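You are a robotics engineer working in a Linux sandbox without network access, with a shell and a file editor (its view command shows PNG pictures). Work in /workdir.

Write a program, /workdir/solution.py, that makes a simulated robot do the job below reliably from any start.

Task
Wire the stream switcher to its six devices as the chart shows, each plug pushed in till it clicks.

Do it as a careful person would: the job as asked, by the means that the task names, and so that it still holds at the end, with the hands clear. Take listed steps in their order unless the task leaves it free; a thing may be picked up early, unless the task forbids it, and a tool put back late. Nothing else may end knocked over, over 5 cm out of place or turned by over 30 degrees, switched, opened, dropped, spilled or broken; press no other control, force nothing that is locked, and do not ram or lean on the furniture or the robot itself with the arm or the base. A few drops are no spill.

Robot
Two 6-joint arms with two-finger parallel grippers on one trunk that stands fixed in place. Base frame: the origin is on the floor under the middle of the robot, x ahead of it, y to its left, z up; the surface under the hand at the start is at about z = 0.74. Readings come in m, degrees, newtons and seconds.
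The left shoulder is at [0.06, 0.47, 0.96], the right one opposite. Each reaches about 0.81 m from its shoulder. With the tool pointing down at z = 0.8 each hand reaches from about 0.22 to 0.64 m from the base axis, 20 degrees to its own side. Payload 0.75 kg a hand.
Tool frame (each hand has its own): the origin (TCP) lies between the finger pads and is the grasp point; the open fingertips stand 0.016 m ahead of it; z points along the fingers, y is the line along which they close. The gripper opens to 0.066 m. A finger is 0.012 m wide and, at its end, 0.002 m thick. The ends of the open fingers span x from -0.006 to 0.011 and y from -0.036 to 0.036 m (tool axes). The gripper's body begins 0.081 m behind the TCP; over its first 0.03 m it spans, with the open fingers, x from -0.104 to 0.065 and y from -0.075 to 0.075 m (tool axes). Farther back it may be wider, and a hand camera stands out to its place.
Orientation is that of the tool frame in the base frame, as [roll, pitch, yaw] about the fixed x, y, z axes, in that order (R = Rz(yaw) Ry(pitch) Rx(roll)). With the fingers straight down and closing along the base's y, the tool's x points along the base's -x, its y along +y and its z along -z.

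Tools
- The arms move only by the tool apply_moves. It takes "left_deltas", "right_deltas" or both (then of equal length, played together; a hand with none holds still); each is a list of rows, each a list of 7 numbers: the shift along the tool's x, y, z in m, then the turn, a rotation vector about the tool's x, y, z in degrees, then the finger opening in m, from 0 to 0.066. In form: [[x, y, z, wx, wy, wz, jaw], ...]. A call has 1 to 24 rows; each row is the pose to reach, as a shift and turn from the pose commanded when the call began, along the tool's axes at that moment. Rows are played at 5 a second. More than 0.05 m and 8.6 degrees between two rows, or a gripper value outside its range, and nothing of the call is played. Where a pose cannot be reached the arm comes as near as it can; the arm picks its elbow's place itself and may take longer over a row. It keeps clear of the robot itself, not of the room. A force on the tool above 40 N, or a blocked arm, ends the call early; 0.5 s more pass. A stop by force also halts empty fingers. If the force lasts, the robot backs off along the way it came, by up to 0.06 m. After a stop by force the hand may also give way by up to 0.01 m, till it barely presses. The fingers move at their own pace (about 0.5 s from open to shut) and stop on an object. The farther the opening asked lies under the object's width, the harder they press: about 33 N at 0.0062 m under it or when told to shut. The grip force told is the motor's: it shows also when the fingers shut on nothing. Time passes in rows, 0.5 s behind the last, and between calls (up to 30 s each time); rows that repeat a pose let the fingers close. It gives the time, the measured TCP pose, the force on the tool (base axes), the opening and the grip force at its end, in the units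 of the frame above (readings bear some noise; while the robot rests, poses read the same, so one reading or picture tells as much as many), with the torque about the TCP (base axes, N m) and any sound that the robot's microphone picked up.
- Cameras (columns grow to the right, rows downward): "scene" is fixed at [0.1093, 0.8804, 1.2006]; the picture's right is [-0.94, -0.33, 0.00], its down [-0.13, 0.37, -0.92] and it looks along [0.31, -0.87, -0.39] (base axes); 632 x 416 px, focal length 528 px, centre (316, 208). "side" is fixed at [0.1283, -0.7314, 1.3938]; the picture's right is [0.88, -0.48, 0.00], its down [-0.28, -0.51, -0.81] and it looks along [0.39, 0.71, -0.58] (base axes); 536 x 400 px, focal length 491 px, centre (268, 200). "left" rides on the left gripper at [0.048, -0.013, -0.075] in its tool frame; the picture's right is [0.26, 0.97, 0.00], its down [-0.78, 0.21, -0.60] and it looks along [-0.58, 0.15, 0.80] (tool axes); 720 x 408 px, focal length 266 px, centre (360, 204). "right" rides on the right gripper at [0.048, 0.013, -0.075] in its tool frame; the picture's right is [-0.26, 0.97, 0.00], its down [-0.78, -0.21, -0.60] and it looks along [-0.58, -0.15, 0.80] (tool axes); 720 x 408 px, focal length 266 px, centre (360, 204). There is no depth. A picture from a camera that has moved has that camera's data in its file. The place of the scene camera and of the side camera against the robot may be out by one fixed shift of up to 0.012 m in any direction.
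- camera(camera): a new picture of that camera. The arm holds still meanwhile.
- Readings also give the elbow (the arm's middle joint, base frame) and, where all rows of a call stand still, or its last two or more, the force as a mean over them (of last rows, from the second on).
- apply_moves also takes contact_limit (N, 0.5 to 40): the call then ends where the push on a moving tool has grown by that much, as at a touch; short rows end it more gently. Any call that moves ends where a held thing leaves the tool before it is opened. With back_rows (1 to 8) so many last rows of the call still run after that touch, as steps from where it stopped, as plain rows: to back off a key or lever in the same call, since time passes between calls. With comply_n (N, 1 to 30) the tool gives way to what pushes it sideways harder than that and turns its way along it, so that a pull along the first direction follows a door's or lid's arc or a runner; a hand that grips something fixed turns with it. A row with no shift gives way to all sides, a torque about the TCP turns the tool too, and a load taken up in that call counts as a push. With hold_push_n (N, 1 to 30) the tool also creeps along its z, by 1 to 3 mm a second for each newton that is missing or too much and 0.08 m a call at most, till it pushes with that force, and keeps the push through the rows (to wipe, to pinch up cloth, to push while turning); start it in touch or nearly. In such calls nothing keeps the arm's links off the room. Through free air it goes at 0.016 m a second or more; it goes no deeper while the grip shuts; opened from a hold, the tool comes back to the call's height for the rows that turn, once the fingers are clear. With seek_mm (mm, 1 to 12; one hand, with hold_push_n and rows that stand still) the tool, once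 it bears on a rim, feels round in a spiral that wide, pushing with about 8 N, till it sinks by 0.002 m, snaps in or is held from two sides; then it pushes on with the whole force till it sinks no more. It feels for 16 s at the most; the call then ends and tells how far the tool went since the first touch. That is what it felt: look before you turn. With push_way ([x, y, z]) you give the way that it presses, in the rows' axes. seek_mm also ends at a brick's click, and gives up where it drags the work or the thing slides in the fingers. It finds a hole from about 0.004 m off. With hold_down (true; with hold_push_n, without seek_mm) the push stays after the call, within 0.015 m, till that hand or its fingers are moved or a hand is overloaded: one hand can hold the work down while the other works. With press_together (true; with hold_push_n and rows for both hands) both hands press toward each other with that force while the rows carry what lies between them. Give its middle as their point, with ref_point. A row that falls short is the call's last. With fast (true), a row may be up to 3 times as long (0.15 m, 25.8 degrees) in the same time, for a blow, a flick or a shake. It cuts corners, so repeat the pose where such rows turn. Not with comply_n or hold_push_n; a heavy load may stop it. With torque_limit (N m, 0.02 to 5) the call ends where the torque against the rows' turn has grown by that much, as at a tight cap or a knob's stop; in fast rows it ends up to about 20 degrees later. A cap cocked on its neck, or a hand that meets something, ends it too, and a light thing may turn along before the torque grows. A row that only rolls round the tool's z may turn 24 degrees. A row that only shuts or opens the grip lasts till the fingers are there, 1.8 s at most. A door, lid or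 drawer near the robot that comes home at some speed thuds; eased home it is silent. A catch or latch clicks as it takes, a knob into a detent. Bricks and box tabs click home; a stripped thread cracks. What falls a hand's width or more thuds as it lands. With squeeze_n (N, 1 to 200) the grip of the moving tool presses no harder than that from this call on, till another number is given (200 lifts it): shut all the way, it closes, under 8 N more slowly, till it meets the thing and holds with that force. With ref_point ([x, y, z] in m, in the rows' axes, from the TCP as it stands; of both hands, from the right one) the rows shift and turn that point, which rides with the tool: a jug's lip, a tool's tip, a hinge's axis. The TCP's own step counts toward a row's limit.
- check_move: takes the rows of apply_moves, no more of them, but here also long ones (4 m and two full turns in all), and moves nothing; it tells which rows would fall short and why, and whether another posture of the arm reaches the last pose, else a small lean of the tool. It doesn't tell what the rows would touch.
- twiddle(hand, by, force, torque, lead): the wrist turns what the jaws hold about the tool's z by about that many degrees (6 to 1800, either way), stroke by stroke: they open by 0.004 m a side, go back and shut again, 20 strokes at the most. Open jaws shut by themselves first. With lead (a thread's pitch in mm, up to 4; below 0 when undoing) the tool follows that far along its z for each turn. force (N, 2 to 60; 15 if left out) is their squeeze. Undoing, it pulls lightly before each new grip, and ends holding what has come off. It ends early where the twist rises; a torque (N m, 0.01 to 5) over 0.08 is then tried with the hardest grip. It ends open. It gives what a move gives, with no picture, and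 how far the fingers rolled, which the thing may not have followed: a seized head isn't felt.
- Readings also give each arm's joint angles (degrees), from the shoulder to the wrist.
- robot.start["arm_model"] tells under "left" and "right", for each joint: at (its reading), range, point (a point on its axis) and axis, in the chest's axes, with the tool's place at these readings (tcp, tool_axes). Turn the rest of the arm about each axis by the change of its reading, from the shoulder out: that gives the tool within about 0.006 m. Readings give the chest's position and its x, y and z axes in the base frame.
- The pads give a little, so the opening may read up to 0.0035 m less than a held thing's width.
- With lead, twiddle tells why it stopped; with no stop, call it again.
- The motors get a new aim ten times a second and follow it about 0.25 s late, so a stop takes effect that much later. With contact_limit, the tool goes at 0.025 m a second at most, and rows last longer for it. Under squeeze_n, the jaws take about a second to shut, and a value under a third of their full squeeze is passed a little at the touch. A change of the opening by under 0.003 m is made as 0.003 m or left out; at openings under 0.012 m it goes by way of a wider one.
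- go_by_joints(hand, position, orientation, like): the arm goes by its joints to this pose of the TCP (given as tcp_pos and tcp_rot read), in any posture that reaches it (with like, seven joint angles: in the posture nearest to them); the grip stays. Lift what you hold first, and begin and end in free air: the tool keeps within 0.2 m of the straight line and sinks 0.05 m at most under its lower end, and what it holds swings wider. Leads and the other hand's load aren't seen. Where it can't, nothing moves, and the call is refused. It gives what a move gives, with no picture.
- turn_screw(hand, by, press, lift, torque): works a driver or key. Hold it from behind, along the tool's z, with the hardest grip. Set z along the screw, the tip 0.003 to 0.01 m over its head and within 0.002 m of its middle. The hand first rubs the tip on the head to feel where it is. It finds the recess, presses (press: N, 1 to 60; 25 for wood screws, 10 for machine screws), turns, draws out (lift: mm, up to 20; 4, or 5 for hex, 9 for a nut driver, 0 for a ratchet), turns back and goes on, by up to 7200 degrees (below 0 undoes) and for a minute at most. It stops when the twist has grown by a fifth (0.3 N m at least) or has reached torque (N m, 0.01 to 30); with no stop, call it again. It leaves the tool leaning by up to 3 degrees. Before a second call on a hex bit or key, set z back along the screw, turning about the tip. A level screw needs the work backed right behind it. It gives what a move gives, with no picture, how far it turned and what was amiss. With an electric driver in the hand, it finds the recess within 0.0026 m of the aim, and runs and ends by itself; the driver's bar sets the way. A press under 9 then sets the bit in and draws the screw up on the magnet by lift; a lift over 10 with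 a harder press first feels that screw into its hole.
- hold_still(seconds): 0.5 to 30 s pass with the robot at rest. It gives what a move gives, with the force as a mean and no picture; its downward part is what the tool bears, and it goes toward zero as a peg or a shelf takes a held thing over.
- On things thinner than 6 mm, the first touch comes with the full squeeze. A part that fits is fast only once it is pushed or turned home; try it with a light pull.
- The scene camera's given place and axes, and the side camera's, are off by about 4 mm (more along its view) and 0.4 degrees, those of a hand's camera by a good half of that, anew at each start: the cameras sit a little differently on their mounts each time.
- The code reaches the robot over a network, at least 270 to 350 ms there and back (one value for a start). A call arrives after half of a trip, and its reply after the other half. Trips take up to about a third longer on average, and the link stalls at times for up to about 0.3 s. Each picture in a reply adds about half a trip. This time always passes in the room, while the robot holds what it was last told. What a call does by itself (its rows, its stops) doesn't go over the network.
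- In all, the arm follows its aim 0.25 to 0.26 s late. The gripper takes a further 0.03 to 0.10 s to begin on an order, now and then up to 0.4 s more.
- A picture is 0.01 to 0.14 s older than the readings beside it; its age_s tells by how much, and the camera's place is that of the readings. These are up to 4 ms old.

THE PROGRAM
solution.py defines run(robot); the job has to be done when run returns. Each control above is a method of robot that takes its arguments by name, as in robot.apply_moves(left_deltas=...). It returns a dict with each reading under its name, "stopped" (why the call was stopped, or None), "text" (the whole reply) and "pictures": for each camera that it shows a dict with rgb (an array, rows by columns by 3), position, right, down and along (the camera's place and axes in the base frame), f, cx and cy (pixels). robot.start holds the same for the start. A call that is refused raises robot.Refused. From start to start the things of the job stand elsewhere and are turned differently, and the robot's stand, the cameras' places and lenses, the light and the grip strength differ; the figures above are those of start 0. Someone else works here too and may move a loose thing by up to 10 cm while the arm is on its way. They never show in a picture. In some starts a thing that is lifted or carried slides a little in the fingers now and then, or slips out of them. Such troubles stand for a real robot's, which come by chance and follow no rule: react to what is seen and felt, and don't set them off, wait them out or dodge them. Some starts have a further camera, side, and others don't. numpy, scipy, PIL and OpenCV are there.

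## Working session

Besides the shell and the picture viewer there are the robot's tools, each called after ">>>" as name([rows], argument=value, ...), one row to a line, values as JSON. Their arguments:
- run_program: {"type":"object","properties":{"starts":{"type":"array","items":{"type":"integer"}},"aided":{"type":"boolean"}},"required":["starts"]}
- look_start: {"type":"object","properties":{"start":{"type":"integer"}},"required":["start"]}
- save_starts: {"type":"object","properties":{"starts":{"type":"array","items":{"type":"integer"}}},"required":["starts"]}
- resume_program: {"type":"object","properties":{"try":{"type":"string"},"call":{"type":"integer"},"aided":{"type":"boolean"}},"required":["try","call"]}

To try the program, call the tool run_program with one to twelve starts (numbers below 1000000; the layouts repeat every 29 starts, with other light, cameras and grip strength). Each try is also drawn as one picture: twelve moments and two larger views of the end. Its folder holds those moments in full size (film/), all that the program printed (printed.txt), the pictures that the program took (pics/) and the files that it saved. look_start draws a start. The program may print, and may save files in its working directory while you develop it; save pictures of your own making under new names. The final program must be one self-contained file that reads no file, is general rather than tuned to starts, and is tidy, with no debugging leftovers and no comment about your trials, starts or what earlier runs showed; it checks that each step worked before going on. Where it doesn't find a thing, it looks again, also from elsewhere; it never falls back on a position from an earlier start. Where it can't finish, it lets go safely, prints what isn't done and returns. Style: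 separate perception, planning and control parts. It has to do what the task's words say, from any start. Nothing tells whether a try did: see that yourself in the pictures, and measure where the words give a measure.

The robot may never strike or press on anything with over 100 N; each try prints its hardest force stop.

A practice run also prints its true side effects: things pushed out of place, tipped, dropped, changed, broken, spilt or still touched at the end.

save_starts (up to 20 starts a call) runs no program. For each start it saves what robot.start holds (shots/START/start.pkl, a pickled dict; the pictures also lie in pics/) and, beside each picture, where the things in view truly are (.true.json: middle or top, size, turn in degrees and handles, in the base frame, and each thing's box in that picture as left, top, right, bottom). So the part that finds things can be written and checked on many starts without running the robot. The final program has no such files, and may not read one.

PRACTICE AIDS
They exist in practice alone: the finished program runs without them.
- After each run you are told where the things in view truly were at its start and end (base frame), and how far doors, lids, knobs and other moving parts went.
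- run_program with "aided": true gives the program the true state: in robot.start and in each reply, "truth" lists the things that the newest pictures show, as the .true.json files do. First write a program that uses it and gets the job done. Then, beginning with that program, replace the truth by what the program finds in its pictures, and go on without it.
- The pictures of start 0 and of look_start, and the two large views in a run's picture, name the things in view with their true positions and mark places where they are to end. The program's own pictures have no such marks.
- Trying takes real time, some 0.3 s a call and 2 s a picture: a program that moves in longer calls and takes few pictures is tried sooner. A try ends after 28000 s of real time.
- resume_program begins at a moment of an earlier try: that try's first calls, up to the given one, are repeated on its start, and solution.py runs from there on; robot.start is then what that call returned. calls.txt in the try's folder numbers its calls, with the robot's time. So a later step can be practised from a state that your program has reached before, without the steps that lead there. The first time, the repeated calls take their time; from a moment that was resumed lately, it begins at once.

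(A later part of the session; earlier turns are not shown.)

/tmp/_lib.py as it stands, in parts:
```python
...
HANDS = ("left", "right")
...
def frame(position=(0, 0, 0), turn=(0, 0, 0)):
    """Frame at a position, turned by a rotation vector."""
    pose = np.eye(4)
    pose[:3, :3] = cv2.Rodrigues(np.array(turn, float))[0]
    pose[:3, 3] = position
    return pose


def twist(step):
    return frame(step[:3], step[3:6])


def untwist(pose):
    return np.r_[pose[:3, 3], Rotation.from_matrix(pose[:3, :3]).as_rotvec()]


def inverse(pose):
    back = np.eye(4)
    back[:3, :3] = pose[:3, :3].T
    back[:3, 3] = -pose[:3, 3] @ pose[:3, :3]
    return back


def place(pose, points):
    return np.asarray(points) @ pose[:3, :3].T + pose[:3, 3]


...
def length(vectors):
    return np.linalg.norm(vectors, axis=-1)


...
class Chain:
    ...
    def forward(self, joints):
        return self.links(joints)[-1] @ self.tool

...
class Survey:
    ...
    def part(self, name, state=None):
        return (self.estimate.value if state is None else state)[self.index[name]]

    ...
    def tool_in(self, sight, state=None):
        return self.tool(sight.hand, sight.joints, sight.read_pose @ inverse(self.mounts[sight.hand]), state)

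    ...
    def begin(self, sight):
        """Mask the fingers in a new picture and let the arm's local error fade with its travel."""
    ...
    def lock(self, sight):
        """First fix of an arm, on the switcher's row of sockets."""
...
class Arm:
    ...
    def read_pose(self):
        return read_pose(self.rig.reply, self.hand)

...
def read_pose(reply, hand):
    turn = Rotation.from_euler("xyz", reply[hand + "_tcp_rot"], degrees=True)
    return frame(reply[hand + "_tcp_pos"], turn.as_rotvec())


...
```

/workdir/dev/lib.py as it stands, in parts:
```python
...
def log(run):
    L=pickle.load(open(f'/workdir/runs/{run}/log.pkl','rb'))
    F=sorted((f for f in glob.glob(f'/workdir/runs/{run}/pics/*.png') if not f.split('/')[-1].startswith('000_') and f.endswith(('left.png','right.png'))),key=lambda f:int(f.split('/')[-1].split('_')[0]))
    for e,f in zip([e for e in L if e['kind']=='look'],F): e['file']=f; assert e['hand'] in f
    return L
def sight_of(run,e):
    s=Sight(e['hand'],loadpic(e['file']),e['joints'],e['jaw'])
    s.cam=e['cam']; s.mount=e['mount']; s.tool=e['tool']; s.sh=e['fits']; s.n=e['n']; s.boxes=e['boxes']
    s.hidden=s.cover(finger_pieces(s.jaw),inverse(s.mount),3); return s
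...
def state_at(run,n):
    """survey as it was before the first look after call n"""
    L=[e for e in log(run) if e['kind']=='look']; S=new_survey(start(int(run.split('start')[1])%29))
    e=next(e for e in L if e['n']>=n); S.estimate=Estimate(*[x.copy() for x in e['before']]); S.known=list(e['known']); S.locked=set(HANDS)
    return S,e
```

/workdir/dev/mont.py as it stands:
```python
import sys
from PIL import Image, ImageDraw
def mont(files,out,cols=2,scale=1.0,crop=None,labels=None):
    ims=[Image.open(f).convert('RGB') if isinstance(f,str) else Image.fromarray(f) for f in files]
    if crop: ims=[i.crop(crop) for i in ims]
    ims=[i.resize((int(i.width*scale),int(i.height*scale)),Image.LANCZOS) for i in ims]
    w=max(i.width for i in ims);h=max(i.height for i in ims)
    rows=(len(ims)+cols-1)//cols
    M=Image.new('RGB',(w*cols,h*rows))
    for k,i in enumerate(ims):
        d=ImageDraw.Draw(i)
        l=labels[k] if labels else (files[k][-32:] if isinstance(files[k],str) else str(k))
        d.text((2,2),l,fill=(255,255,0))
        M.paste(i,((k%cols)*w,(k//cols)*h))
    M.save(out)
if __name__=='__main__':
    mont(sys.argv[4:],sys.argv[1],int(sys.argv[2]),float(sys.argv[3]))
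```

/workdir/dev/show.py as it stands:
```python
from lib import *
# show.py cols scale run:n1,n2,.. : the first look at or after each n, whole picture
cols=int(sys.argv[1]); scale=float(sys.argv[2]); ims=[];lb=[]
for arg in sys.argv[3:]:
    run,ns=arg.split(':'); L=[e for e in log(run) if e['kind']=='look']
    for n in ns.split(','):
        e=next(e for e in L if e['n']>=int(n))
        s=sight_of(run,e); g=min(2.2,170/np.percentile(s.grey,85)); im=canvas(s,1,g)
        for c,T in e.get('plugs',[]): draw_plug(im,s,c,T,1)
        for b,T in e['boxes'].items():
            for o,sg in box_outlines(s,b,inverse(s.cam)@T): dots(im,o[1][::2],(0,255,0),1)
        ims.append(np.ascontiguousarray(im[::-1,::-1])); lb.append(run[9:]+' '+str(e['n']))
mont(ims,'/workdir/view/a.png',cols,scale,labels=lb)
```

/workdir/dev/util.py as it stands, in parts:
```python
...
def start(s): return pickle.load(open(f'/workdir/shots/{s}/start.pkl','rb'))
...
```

View /workdir/view/a.png

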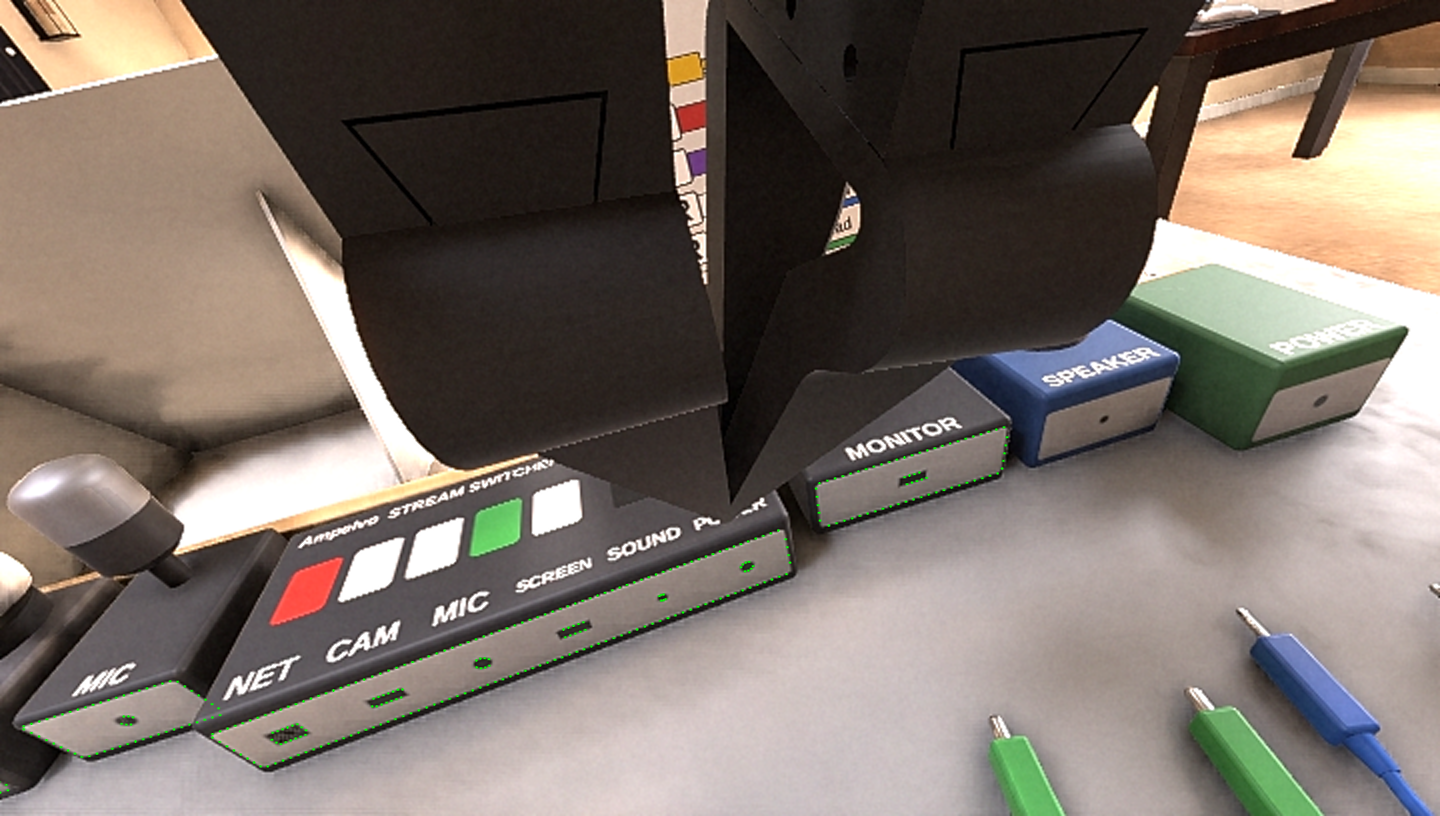

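```bash
cd /workdir/dev; cat > t30.py <<'E'
from lib import *
run='018_start25'
L=[e for e in log(run) if e['kind']=='look']
for n in (26,28,30,32,34,37):
    S,e=state_at(run,26); S.locked={'left'}
    e=next(x for x in L if x['n']==n)
    s=sight_of(run,e)
    S.begin(s)
    ok=S.lock(s)
    print(n,np.degrees(e['joints']).round(1),ok,np.degrees(S.part('right')[:6]).round(2),(S.part('right')[12:15]*1e3).round(1), (S.tool_in(s)[:3,3]-(s.read_pose@inverse(S.mounts['right']))[:3,3])*1e3)
    print('   read',(s.read_pose@inverse(S.mounts['right']))[:3,3], 'fk', S.chains['right'].forward(e['joints'])[:3,3])
print(np.degrees(S.chains['right'].low),np.degrees(S.chains['right'].high))
for e in log(run):
    if e['kind']=='call' and e['n'] in (25,27): print(e['reply']['text'])
E
python3 t30.py; cat ../runs/018_start25/pics/026*json; ls ../runs/018_start25/pics | head -30; sed -n 20,30p ../runs/018_start25/calls.txt
```

```text
26 [ 56.3  63.   18.8 -15.1  88.5  55.1] True [-0.33 -1.34 -0.93  2.72 -4.46 -0.84] [ 0.  -0.1 -0. ] [ 5.6751 19.2894 21.5008]
   read [0.4513 0.0212 0.8914] fk [0.45   0.0199 0.8954]
28 [ 51.2  40.6  65.5 -19.9  69.1  57.2] False [0. 0. 0. 0. 0. 0.] [0. 0. 0.] [ 0.      0.     -0.3104]
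   read [ 0.451  -0.0858  0.8738] fk [ 0.4533 -0.0821  0.8777]
30 [ 38.   25.9  88.8 -11.2  62.6  42.4] False [0. 0. 0. 0. 0. 0.] [0. 0. 0.] [ 0.      0.     -0.3104]
   read [ 0.4489 -0.2098  0.8816] fk [ 0.45   -0.2089  0.8817]
32 [ 51.5  35.4  85.2 -29.8  44.3  54.7] True [-0.09 -0.39  0.39  2.77 -2.53 -1.22] [ 0. -0. -0.] [-3.2013  8.7799  0.4013]
   read [ 0.4536 -0.088   0.8408] fk [ 0.452  -0.0889  0.8402]
34 [ 62.3  63.2  36.4 -39.3  77.4  79.4] True [-0.39 -0.34  0.07  3.38 -2.44 -1.74] [-0.  -0.1  0. ] [-2.1305  8.9423 -3.7173]
   read [0.4531 0.0113 0.8367] fk [0.4522 0.0114 0.8364]
37 [50.8 42.8 60.1 -2.8 85.7 51.3] False [0. 0. 0. 0. 0. 0.] [0. 0. 0.] [-0.      0.     -0.3104]
   read [ 0.39  -0.081  0.875] fk [ 0.3902 -0.0807  0.8751]
[-175. -104.    2. -175. -105. -175.] [175.  70. 178. 175. 126. 175.]
time: 40.3
left_tcp_pos: [0.3026, 0.3331, 0.9757]
left_tcp_rot: [178.8, -0.3, 179.9]
left_contact_force: [5.1, -3.6, -0.2]
left_moment: [-0.05, -0.08, -0.1]
left_gripper_width: 0.0657
left_grasp_force: 0.1
left_joint angles: [30.1, -12.0, 0.0, 119.6, -0.9, 73.4, 30.2]
left_elbow: [0.056, 0.4718, 1.2661]
right_tcp_pos: [0.45, 0.0199, 0.8954]
right_tcp_rot: [-179.4, 18.0, -179.7]
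right_contact_force: [2.9, 4.8, 0.5]
right_moment: [-0.09, 0.14, 0.04]
right_gripper_width: 0.0
right_grasp_force: 19.4
right_joint angles: [56.3, 63.0, 0.0, 18.8, -15.1, 88.5, 55.1]
right_elbow: [0.2239, -0.225, 1.0429]
right joints allow a turn about the tool's z of: [120.0, -230.0]
chest position: [0.0001, 0.0002, 0.9599]
chest axes: [[1.0, 0.0, 0.0], [0.0, 1.0, 0.0], [0.0, 0.0, 1.0]]
time: 42.8
left_tcp_pos: [0.3023, 0.3331, 0.9756]
left_tcp_rot: [178.8, -0.3, 179.8]
left_contact_force: [4.2, -1.1, -0.1]
left_moment: [-0.04, -0.08, -0.1]
left_gripper_width: 0.0657
left_grasp_force: 0.0
left_joint angles: [30.1, -12.1, 0.0, 119.7, -0.9, 73.4, 30.2]
left_elbow: [0.056, 0.4718, 1.2661]
right_tcp_pos: [0.4533, -0.0821, 0.8777]
right_tcp_rot: [-172.6, 18.1, -178.5]
right_contact_force: [8.5, 11.1, -1.7]
right_moment: [-0.06, 0.15, 0.05]
right_gripper_width: 0.0
right_grasp_force: 20.0
right_joint angles: [51.2, 40.6, 0.0, 65.5, -19.9, 69.1, 57.2]
right_elbow: [0.211, -0.2829, 1.1489]
right joints allow a turn about the tool's z of: [110.0, -230.0]
chest position: [0.0001, 0.0002, 0.9599]
chest axes: [[1.0, 0.0, 0.0], [0.0, 1.0, 0.0], [0.0, 0.0, 1.0]]
{"position": [0.3467, 0.3477, 0.9792], "right": [-0.259, 0.9656, 0.0216], "down": [0.7836, 0.197, 0.5892], "along": [0.5647, 0.1696, -0.8077], "f": 266.0, "cx": 360.0, "cy": 204.0, "age_s": 0.105}000_left.json
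000_left.png
000_right.json
000_right.png
000_scene.json
000_scene.png
000_side.json
000_side.png
002_left.json
002_left.png
004_right.json
004_right.png
007_left.json
007_left.png
010_left.json
010_left.png
012_left.json
012_left.png
015_left.json
015_left.png
017_left.json
017_left.png
021_left.json
021_left.png
023_left.json
023_left.png
026_left.json
026_left.png
028_left.json
028_left.png
20 30.4 s go_by_joints
21 30.8 s camera
22 33.4 s go_by_joints
23 33.8 s camera
24 36.4 s go_by_joints
25 40.3 s apply_moves
26 40.7 s camera
27 42.8 s apply_moves
28 43.1 s camera
29 48.5 s apply_moves
30 48.9 s camera
```

```bash
cd /workdir/dev; cat > t31.py <<'E'
from lib import *
rows=[]
for run in sorted(glob.glob('/workdir/runs/01[78]_*')):
    r=run.split('/')[-1]; st=start(int(r.split('start')[1])%29)
    L=log(r); last=None
    j0={h:json.load(open(f'{run}/pics/000_{h}.json')) for h in HANDS}
    for e in L:
        if e['kind']=='call': last=e
        else:
            j=json.load(open(e['file'][:-3]+'json')); h=e['hand']
            rp=read_pose(last['reply'],h)
            m=np.array([0.048,-0.013 if h=='left' else 0.013,-0.075])
            d=np.array(j['position'])-place(rp,m)
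            rows.append((r,e['n'],length(d)*1e3,j['age_s'],max(e['fits'].values(),default=-1),last['control'][0]))
d=np.array([x[2] for x in rows]); print(len(d),np.percentile(d,[10,50,90,97,99,99.9]))
for x in sorted(rows,key=lambda x:-x[2])[:45]: print(x[0],x[1],round(x[2],1),x[3],round(x[4],2),x[5])
E
python3 t31.py
```

```text
6117 [0.6185 0.9789 1.4084 1.6815 2.0417 4.5195]
018_start30 473 7.0 0.053 1.0 g
017_start6 182 5.7 0.025 0.83 a
018_start30 554 5.7 0.033 0.39 a
018_start25 1062 5.4 0.094 0.31 g
018_start25 28 5.0 0.122 0.13 a
017_start16 667 4.8 0.033 1.0 a
017_start11 26 4.5 0.09 -1 a
018_start25 1179 4.4 0.119 0.62 g
017_start18 89 4.2 0.037 1.0 g
018_start30 870 3.7 0.038 0.97 a
018_start25 1037 3.5 0.093 0.38 g
018_start33 627 3.5 0.048 1.0 a
017_start6 35 3.5 0.038 0.98 g
018_start25 26 3.5 0.117 -1 a
018_start32 651 3.2 0.044 1.0 a
017_start6 381 3.0 0.049 1.0 a
017_start16 158 2.9 0.037 1.0 g
017_start19 669 2.9 0.033 1.0 a
018_start32 288 2.8 0.028 1.0 g
017_start19 412 2.7 0.043 1.0 a
017_start10 146 2.7 0.079 0.99 a
018_start33 1142 2.7 0.025 1.0 a
018_start25 1111 2.6 0.117 0.91 g
018_start31 17 2.6 0.123 1.0 g
018_start29 1118 2.5 0.046 1.0 g
018_start33 769 2.5 0.037 1.0 a
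017_start19 560 2.5 0.019 1.0 a
017_start16 540 2.5 0.041 1.0 a
018_start33 1087 2.5 0.022 1.0 a
017_start14 847 2.4 0.029 1.0 g
017_start7 84 2.4 0.053 1.0 g
017_start6 672 2.4 0.03 1.0 a
018_start30 1013 2.4 0.023 1.0 a
018_start32 622 2.4 0.041 1.0 a
017_start11 455 2.3 0.077 1.0 g
018_start34 139 2.3 0.021 1.0 a
018_start32 618 2.2 0.038 1.0 a
018_start30 17 2.2 0.037 1.0 g
017_start12 596 2.2 0.12 1.0 a
018_start25 830 2.2 0.106 0.66 a
017_start11 457 2.1 0.074 1.0 a
017_start12 357 2.1 0.128 1.0 a
018_start30 12 2.1 0.048 1.0 a
017_start10 166 2.1 0.079 1.0 a
017_start10 577 2.1 0.091 1.0 a
```

```bash
cd /workdir/dev; cat > t31.py <<'E'
from lib import *
rows=[]
def P(j): return frame(j['position'],Rotation.from_matrix(np.c_[j['right'],j['down'],j['along']]).as_rotvec())
for run in sorted(glob.glob('/workdir/runs/01[78]_*')):
    r=run.split('/')[-1]
    L=log(r); last=None; tmp={h:[] for h in HANDS}
    for e in L:
        if e['kind']=='call': last=e
        else:
            j=json.load(open(e['file'][:-3]+'json')); h=e['hand']
            rp=read_pose(last['reply'],h)
            tmp[h].append((inverse(rp)@P(j),e,j,last))
    for h in HANDS:
        M0=tmp[h][0][0]
        M=M0@twist(np.median([untwist(inverse(M0)@t[0]) for t in tmp[h]],0))
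        for T,e,j,last in tmp[h]:
            d=untwist(inverse(M)@T)
            rows.append((r,e['n'],length(d[:3])*1e3,np.degrees(length(d[3:])),j['age_s'],max(e['fits'].values(),default=-1),last['control'][0],np.degrees(e['joints'][2])))
d=np.array([x[2:4] for x in rows]); print(len(d),np.percentile(d,[10,50,90,95,97,99,99.9],axis=0).T)
for x in sorted(rows,key=lambda x:-x[2])[:30]: print(x[0],x[1],round(x[2],1),round(x[3],2),x[4],round(x[5],2),x[6],round(x[7]))
E
python3 t31.py
```

```text
6117 [[0.1822 0.4278 0.9451 1.171  1.3277 1.685  5.154 ]
 [0.0372 0.0839 0.2791 0.3608 0.4204 0.5583 0.8089]]
018_start30 473 6.6 1.27 0.053 1.0 g 21
018_start30 554 6.0 0.88 0.033 0.39 a 74
018_start25 1062 5.9 0.8 0.094 0.31 g 62
017_start16 667 5.3 0.42 0.033 1.0 a 23
017_start11 26 5.3 0.45 0.09 -1 a 20
017_start6 182 5.2 0.45 0.025 0.83 a 47
018_start25 28 5.2 0.86 0.122 0.13 a 66
018_start25 1179 4.8 0.81 0.119 0.62 g 61
018_start25 26 4.4 0.17 0.117 -1 a 19
017_start18 89 3.5 0.78 0.037 1.0 g 17
018_start32 651 3.5 0.76 0.044 1.0 a 23
018_start30 870 3.4 0.36 0.038 0.97 a 67
017_start6 381 3.4 0.5 0.049 1.0 a 53
017_start6 672 3.1 0.34 0.03 1.0 a 27
018_start33 627 3.1 0.53 0.048 1.0 a 41
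017_start6 35 2.9 0.32 0.038 0.98 g 64
018_start25 1037 2.8 0.91 0.093 0.38 g 60
017_start14 847 2.8 0.3 0.029 1.0 g 28
018_start32 288 2.7 0.16 0.028 1.0 g 99
017_start11 455 2.6 0.17 0.077 1.0 g 23
017_start11 457 2.5 0.25 0.074 1.0 a 60
017_start12 757 2.5 0.35 0.125 1.0 a 26
017_start16 158 2.4 0.11 0.037 1.0 g 91
017_start21 593 2.4 0.49 0.027 1.0 a 117
017_start14 919 2.4 0.43 0.025 1.0 a 36
018_start31 264 2.3 0.15 0.119 1.0 a 57
017_start16 168 2.3 0.22 0.016 1.0 a 49
018_start25 1024 2.3 0.4 0.123 0.91 g 60
017_start19 412 2.2 0.42 0.043 1.0 a 50
018_start31 17 2.2 0.3 0.123 1.0 g 57
```

```bash
cd /workdir; dev/sum.sh 018_start29 | cut -c1-260; grep -E "^(boxes|  map)" runs/018_start29/dbg.txt | head -8 | cut -c1-260
```

```text
##### 018_start29 snaps 10 steps 37  real 3681 cpu 146 calls 1225
#41 spot r(483,2,-2) z746 r r(526,-33,0)|
#63 spot g(519,-195,-5) z746 r g(521,-205,0)|
#85 spot w(462,100,2) z746 s0.96 l w(411,-34,0)|
#106 monitor w(385,-30,160) z746 s0.82 r lean25| h0 h0.5 h-1 h1.5 h0 h0 h-2 h2.5 !! #297 the plug does not go in
#307 drag w(525,-83,-32) z746 s0.00 r lean40 back0 w(480,-83,0)| !! #312 the fingers do not hold the cord !! #319 no route w(519,-164,-147) 0
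#319 switcher w(473,190,74) z745 s0.85 l lean37| h0 SNAP17
#369 drag w(516,-70,-39) z746 s0.00 l lean40 back0 w(472,-58,-7)|
#386 drag w(464,-53,14) z746 s0.00 r lean25 back0 w(440,-145,38)|
#399 spot r(464,-174,-26) z746 r back24 gap4 r(510,-82,0)|
#420 spot g(520,-191,-7) z746 s0.97 r back12 gap2 g(536,-237,0)| !! #445 search white True
#445 monitor w(527,-69,66) z743 s0.75 r back28 gap2 pull37| !! #447 the plug is not where it was seen !! #453 no route w(498,-110,-132) 0
#456 spot y(486,230,-5) z746 l y(513,255,0)|
#474 switcher p(484,348,13) z747 s0.96 l| h0 SNAP31
#517 mic p(445,383,68) z747 s0.96 l| h0 SNAP16
#567 spot y(473,209,-144) z747 s0.83 l lean13 back12 gap4 y(451,172,0)| !! #576 lies over !! #578 lies over !! #580 lies over !! #580 another lead is caught between the fingers
#588 drag y(484,217,45) z746 s0.00 l lean25 back0 y(445,194,15)|
#599 switcher y(499,211,26) z747 l| h0 !! #662 STOP the force on the tool passed its limit at 40 N (t !! #662 left in [15.1 -0.6 -0.2][-0.5  0.1  0.3]
#668 switcher y(554,136,-1) z763 l gap5| !! #710 STOP the force on the tool passed its limit at 41 N (t
#718 router y(514,274,33) z746 l lean22| h0 SNAP21
#761 camera r(516,-38,-7) z746 l lean37| h0 SNAP16
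#798 switcher r(483,-38,-60) z746 l| !! #810 lies over h0 SNAP17
#848 switcher b(495,-301,-8) z746 r gap4| h0 SNAP13
#886 speaker b(451,-320,-61) z746 r| h0 SNAP17
#928 power g(533,-257,-37) z746 r lean25 back28| h0 SNAP18
#971 switcher g(522,-224,38) z746 r lean25| h0 SNAP27 !! #1018 search white True
#1018 spot w(496,141,79) z742 s0.67 l lean19 gap4 pull26 w(431,-21,0)| !! #1020 the plug is not where it was seen
#1024 spot w(494,139,78) z744 s0.70 l lean13 gap4 pull24 w(431,-21,0)| !! #1026 the plug is not where it was seen
#1030 spot w(494,139,78) z745 s0.73 l lean19 gap4 pull23 w(431,-21,0)| !! #1032 the plug is not where it was seen
#1036 spot w(494,139,78) z745 s0.72 l lean13 gap4 pull23 w(432,-21,0)| !! #1038 the plug is not where it was seen
#1042 drag w(477,91,38) z746 s0.00 l lean25 back0 gap2 w(385,66,7)| !! #1051 the fingers do not hold the cord
#1056 spot w(490,150,73) z746 s0.90 l lean22 back28 gap4 pull24 w(432,-21,0)|
#1077 monitor w(470,23,5) z746 s0.80 r| !! #1083 the plug is not where it was seen
#1087 monitor w(471,23,4) z745 s0.77 r lean37| !! #1091 the plug is not where it was seen
#1095 drag w(428,20,4) z746 s0.00 l lean25 back0 w(383,20,0)|
#1108 monitor w(468,23,5) z746 s0.80 r back24| !! #1114 the plug is not where it was seen
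#1118 monitor w(470,23,5) z745 s0.83 r lean43| !! #1122 the plug is not where it was seen
#1140 switcher r(552,94,0) z763 l gap5| !! #1160 STOP the force on the tool passed its limit at 40 N ( !! #1171 STOP the force on the tool passed its limit at 40 N ( !! #1182 STOP the force on the tool passed its limit at 41 N (
  gaps y0.2 y0.3 w-0.1 b-0.2 g-0.7 p-0.1 r-1.8 r0.1 y-0.5 p0. w-0.2 b-0.2 g-0.4 b-0.7 g-1. p-0.5 r-1. y-0.6
boxes {'switcher': [552.0, 29.0, -1.0], 'router': [562.0, 435.0, -6.0], 'camera': [569.0, 319.0, -1.0], 'mic': [558.0, 218.0, 1.0], 'monitor': [562.0, -176.0, -1.0], 'speaker': [559.0, -287.0, -1.0], 'power': [544.0, -383.0, -5.0]}
  map y(502,319,-2)* y(497,250,-2)* r(483,2,-2)* r(479,-68,-3)* p(492,366,14)* p(472,436,17)* w(472,190,4)* w(462,100,2)* b(485,-372,-8)* b(494,-302,-9)* g(519,-195,-5)* g(525,-126,-6)* | white pyrbg
  map y(502,319,-2) y(497,250,-2) r(479,-68,-3) r(526,-33,0) p(492,366,14) p(472,436,17) w(472,190,4) w(462,100,2) b(485,-372,-8) b(494,-302,-9) g(519,-195,-5) g(525,-126,-6) | white pyrbg
  map y(502,319,-2) y(497,250,-2) r(518,-40,-10)* r(480,-67,2)* p(492,366,14) p(472,436,17) w(462,100,2)* w(460,170,2)* b(494,-302,-10)* b(484,-371,-10)* g(525,-125,-6)* g(519,-195,-5) | white pyrbg
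  map y(502,319,-2) y(497,250,-2) r(480,-67,2)* r(518,-40,-10)* p(492,366,14) p(472,436,17) w(462,100,2)* w(460,170,2)* b(485,-371,-9)* b(494,-302,-10)* g(519,-195,-5)* g(525,-125,-6)* | white pyrbg
  map y(502,319,-2) y(497,250,-2) r(480,-67,2) r(518,-40,-10) p(492,366,14) p(472,436,17) w(462,100,2) w(460,170,2) b(485,-371,-9) b(494,-302,-10) g(525,-125,-6) g(521,-205,0) | white pyrbg
  map y(502,319,-2) y(497,250,-2) r(481,-67,2)* r(511,-40,-16)* p(492,366,14) p(472,436,17) w(462,100,2) w(460,170,2) b(485,-371,-9)* b(495,-302,-8)* g(523,-203,-2)* g(525,-125,-6) | white pyrbg
  map y(502,319,-2) y(497,250,-2) r(481,-67,2)* r(511,-40,-16)* p(470,414,15)* p(492,366,14) w(462,100,2)* w(460,170,3)* b(485,-371,-9)* b(495,-302,-8)* g(523,-203,-2)* g(525,-125,-6) | white pyrbg
```

```bash
cd /workdir/dev; awk '/^== #85/{f=1} /#125 /{f=0} f' ../runs/018_start29/dbg.txt | cut -c1-230; python3 show.py 2 1 018_start29:104,108,110,114,1078,1081
```

```text
== #85 spot w(462,100,2) z746 s0.96 l lean31 back18 gap7 pull0 w(411,-34,0)
  #86 t114 la [418.7  97.9 813.2] F[1.1, -1.1, 3.1] w34.1  
  look 87 {'swi': 1.0, 'mon': 1.0}  
    sight [461.5 100.  745.7][-0.   1.1  1.9] s0.97 seen1.00 b0.05 from [462.1 100.  745.9][0.2 0.9 2. ]
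  #88 t116 la [430.8  98.9 777.4] F[-5.8, 7.2, 4.0] w34.1  
  look 89 {'swi': 1.0}  
    sight [461.1 100.1 745.9][-0.5  0.4  1.8] s0.84 seen1.00 b0.01 from [461.5 100.  745.7][-0.   1.1  1.9]
  #90 t118 la [441.3  99.  760.1] F[-6.8, 6.8, 3.8] w34.1  
  #91 t119 la [441.9  98.2 760.1] F[-3.3, 3.5, 3.0] w19.0  
  look 92 {'swi': 1.0}  
    grasped [-9.5 -0.5 21.9][ 179.2  -30.9 -178.2] s0.82 b0.22 sd0.4 from [-8.8  1.6 21.9][179.9 -31.6 179.9]
  #93 t122 la [441.5  99.  784. ] F[5.8, -7.0, -5.2] w19.0  
  look 94 {'swi': 0.98}  held [-9.5 -0.5 21.9][ 179.1  -31.  -178.1] s0.68 b0.33
  #95 t125 la [390.1 -33.6 808.9] F[-6.6, 13.3, 1.1] w19.0  
  look 96 {'swi': 1.0, 'spe': 1.0}  held [-9.6 -0.5 21.9][ 179.1  -30.9 -178.1] s0.57 b0.36
  #97 t127 la [392.4 -33.8 772.6] F[-6.7, 12.4, 3.0] w19.0  
  #98 t128 la [392.5 -34.3 760.7] F[-7.0, 13.5, 3.3] w19.0  
  #99 t129 la [392.5 -35.7 761.1] F[-5.1, 10.2, 2.1] w30.9  
  #100 t131 la [377.3 -36.3 784.7] F[7.6, -14.2, -6.2] w30.9  
  #101 t132 la [379.  -35.  885.9] F[-0.8, 0.6, -5.2] w66.0  
  map y(502,319,-2) y(497,250,-2) r(481,-67,2) r(511,-40,-16) p(470,414,15) p(492,366,14) w(460,170,3) w(411,-34,0) b(485,-371,-9) b(495,-302,-8) g(523,-203,-2) g(525,-125,-6) | white pyrbg
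  #102 t134 lg [300.4 328.8 975.5] F[6.5, -4.0, 1.2] w66.0  
  #103 t137 rg [431.  -40.4 898.3] F[-11.7, -14.5, -3.2] w65.9  
  look 104 {'swi': 1.0, 'mon': 1.0}  
  map y(502,319,-2) y(497,250,-2) r(518,-39,-10)* r(481,-66,2)* p(470,414,15) p(492,366,14) w(459,172,24)* w(385,-30,160)* b(495,-301,-10)* b(485,-371,-11)* g(526,-125,-6)* g(523,-203,-2) | white pyrbg
  #105 t140 rg [ 429.2 -202.5  894.8] F[9.0, 6.6, -1.3] w65.9  
  look 106 {'mon': 1.0, 'spe': 1.0}  
  map y(502,319,-2) y(497,250,-2) r(480,-66,2)* r(518,-39,-10)* p(470,414,15) p(492,366,14) w(459,172,24)* w(385,-30,160)* b(495,-301,-10)* b(485,-371,-11)* g(523,-203,-2)* g(526,-125,-6)* | white pyrbg
== #106 monitor w(385,-30,160) z746 s0.82 r lean25 back18 gap7 pull0 
  #107 t147 ra [421.8 -45.8 815.2] F[-13.4, -13.2, 1.2] w33.9  
  look 108 {}  
    sight [385.2 -29.7 746.1][ -0.2  -0.  159.6] s0.84 seen1.00 b0.11 from [385.3 -30.4 745.4][  2.8   1.2 159.9]
  #109 t149 ra [411.3 -39.9 777.2] F[1.7, 1.6, 3.5] w33.9  
  look 110 {}  
    sight [384.8 -29.7 746.2][ -0.4  -0.1 159.6] s0.85 seen1.00 b0.13 from [385.2 -29.7 746.1][ -0.2  -0.  159.6]
  #111 t151 ra [402.6 -37.1 758.4] F[2.0, 1.4, 2.2] w33.9  
  #112 t152 ra [402.6 -37.  758.3] F[14.6, 12.8, -3.7] w33.8  
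  #113 t153 ra [402.8 -37.3 759.4] F[-12.8, -13.7, 3.2] w33.9  
  #114 t154 ra [403.8 -36.7 758.7] F[2.1, 0.1, 2.0] w18.9  
  look 115 {}  
    grasped [-11.7   0.1  19.2][179.9 -24.8 179.7] s0.71 b0.17 sd0.4 from [-12.1   0.1  19.4][179.7 -24.6 179.8]
  #116 t157 ra [401.6 -39.5 777.1] F[0.1, 0.3, -5.7] w18.9  
  look 117 {}  held [-11.8   0.1  19.2][179.8 -24.5 179.9] s0.58 b0.01
  #118 t163 ra [ 493.7 -169.   808.5] F[-6.8, -7.2, 2.0] w19.0  
  #119 t164 ra [ 497.9 -175.4  808.5] F[-6.6, -7.1, 2.3] w19.0  
  look 120 {'swi': 0.93, 'mon': 0.94, 'spe': 1.0, 'pow': 1.0}  held [-11.5   0.2  19.4][-179.8  -25.   179.2] s0.63 b0.44
  #121 t166 ra [ 509.  -184.1  795.1] F[-7.8, -5.7, 3.0] w19.0  
  look 122 {'mon': 0.89} [ 562.8 -175.2   -1.3] held [-11.5   0.2  19.3][-179.8  -24.9  179.2] s0.60 b0.40
  #123 t169 ra [ 527.4 -172.   775.9] F[-15.3, -8.5, 6.0] w18.9  
  look 124 {'mon': 0.77} [ 563.  -175.4   -1.3] held [-11.6   0.1  19.3][179.9 -24.9 179.5] s0.69 b0.52
```

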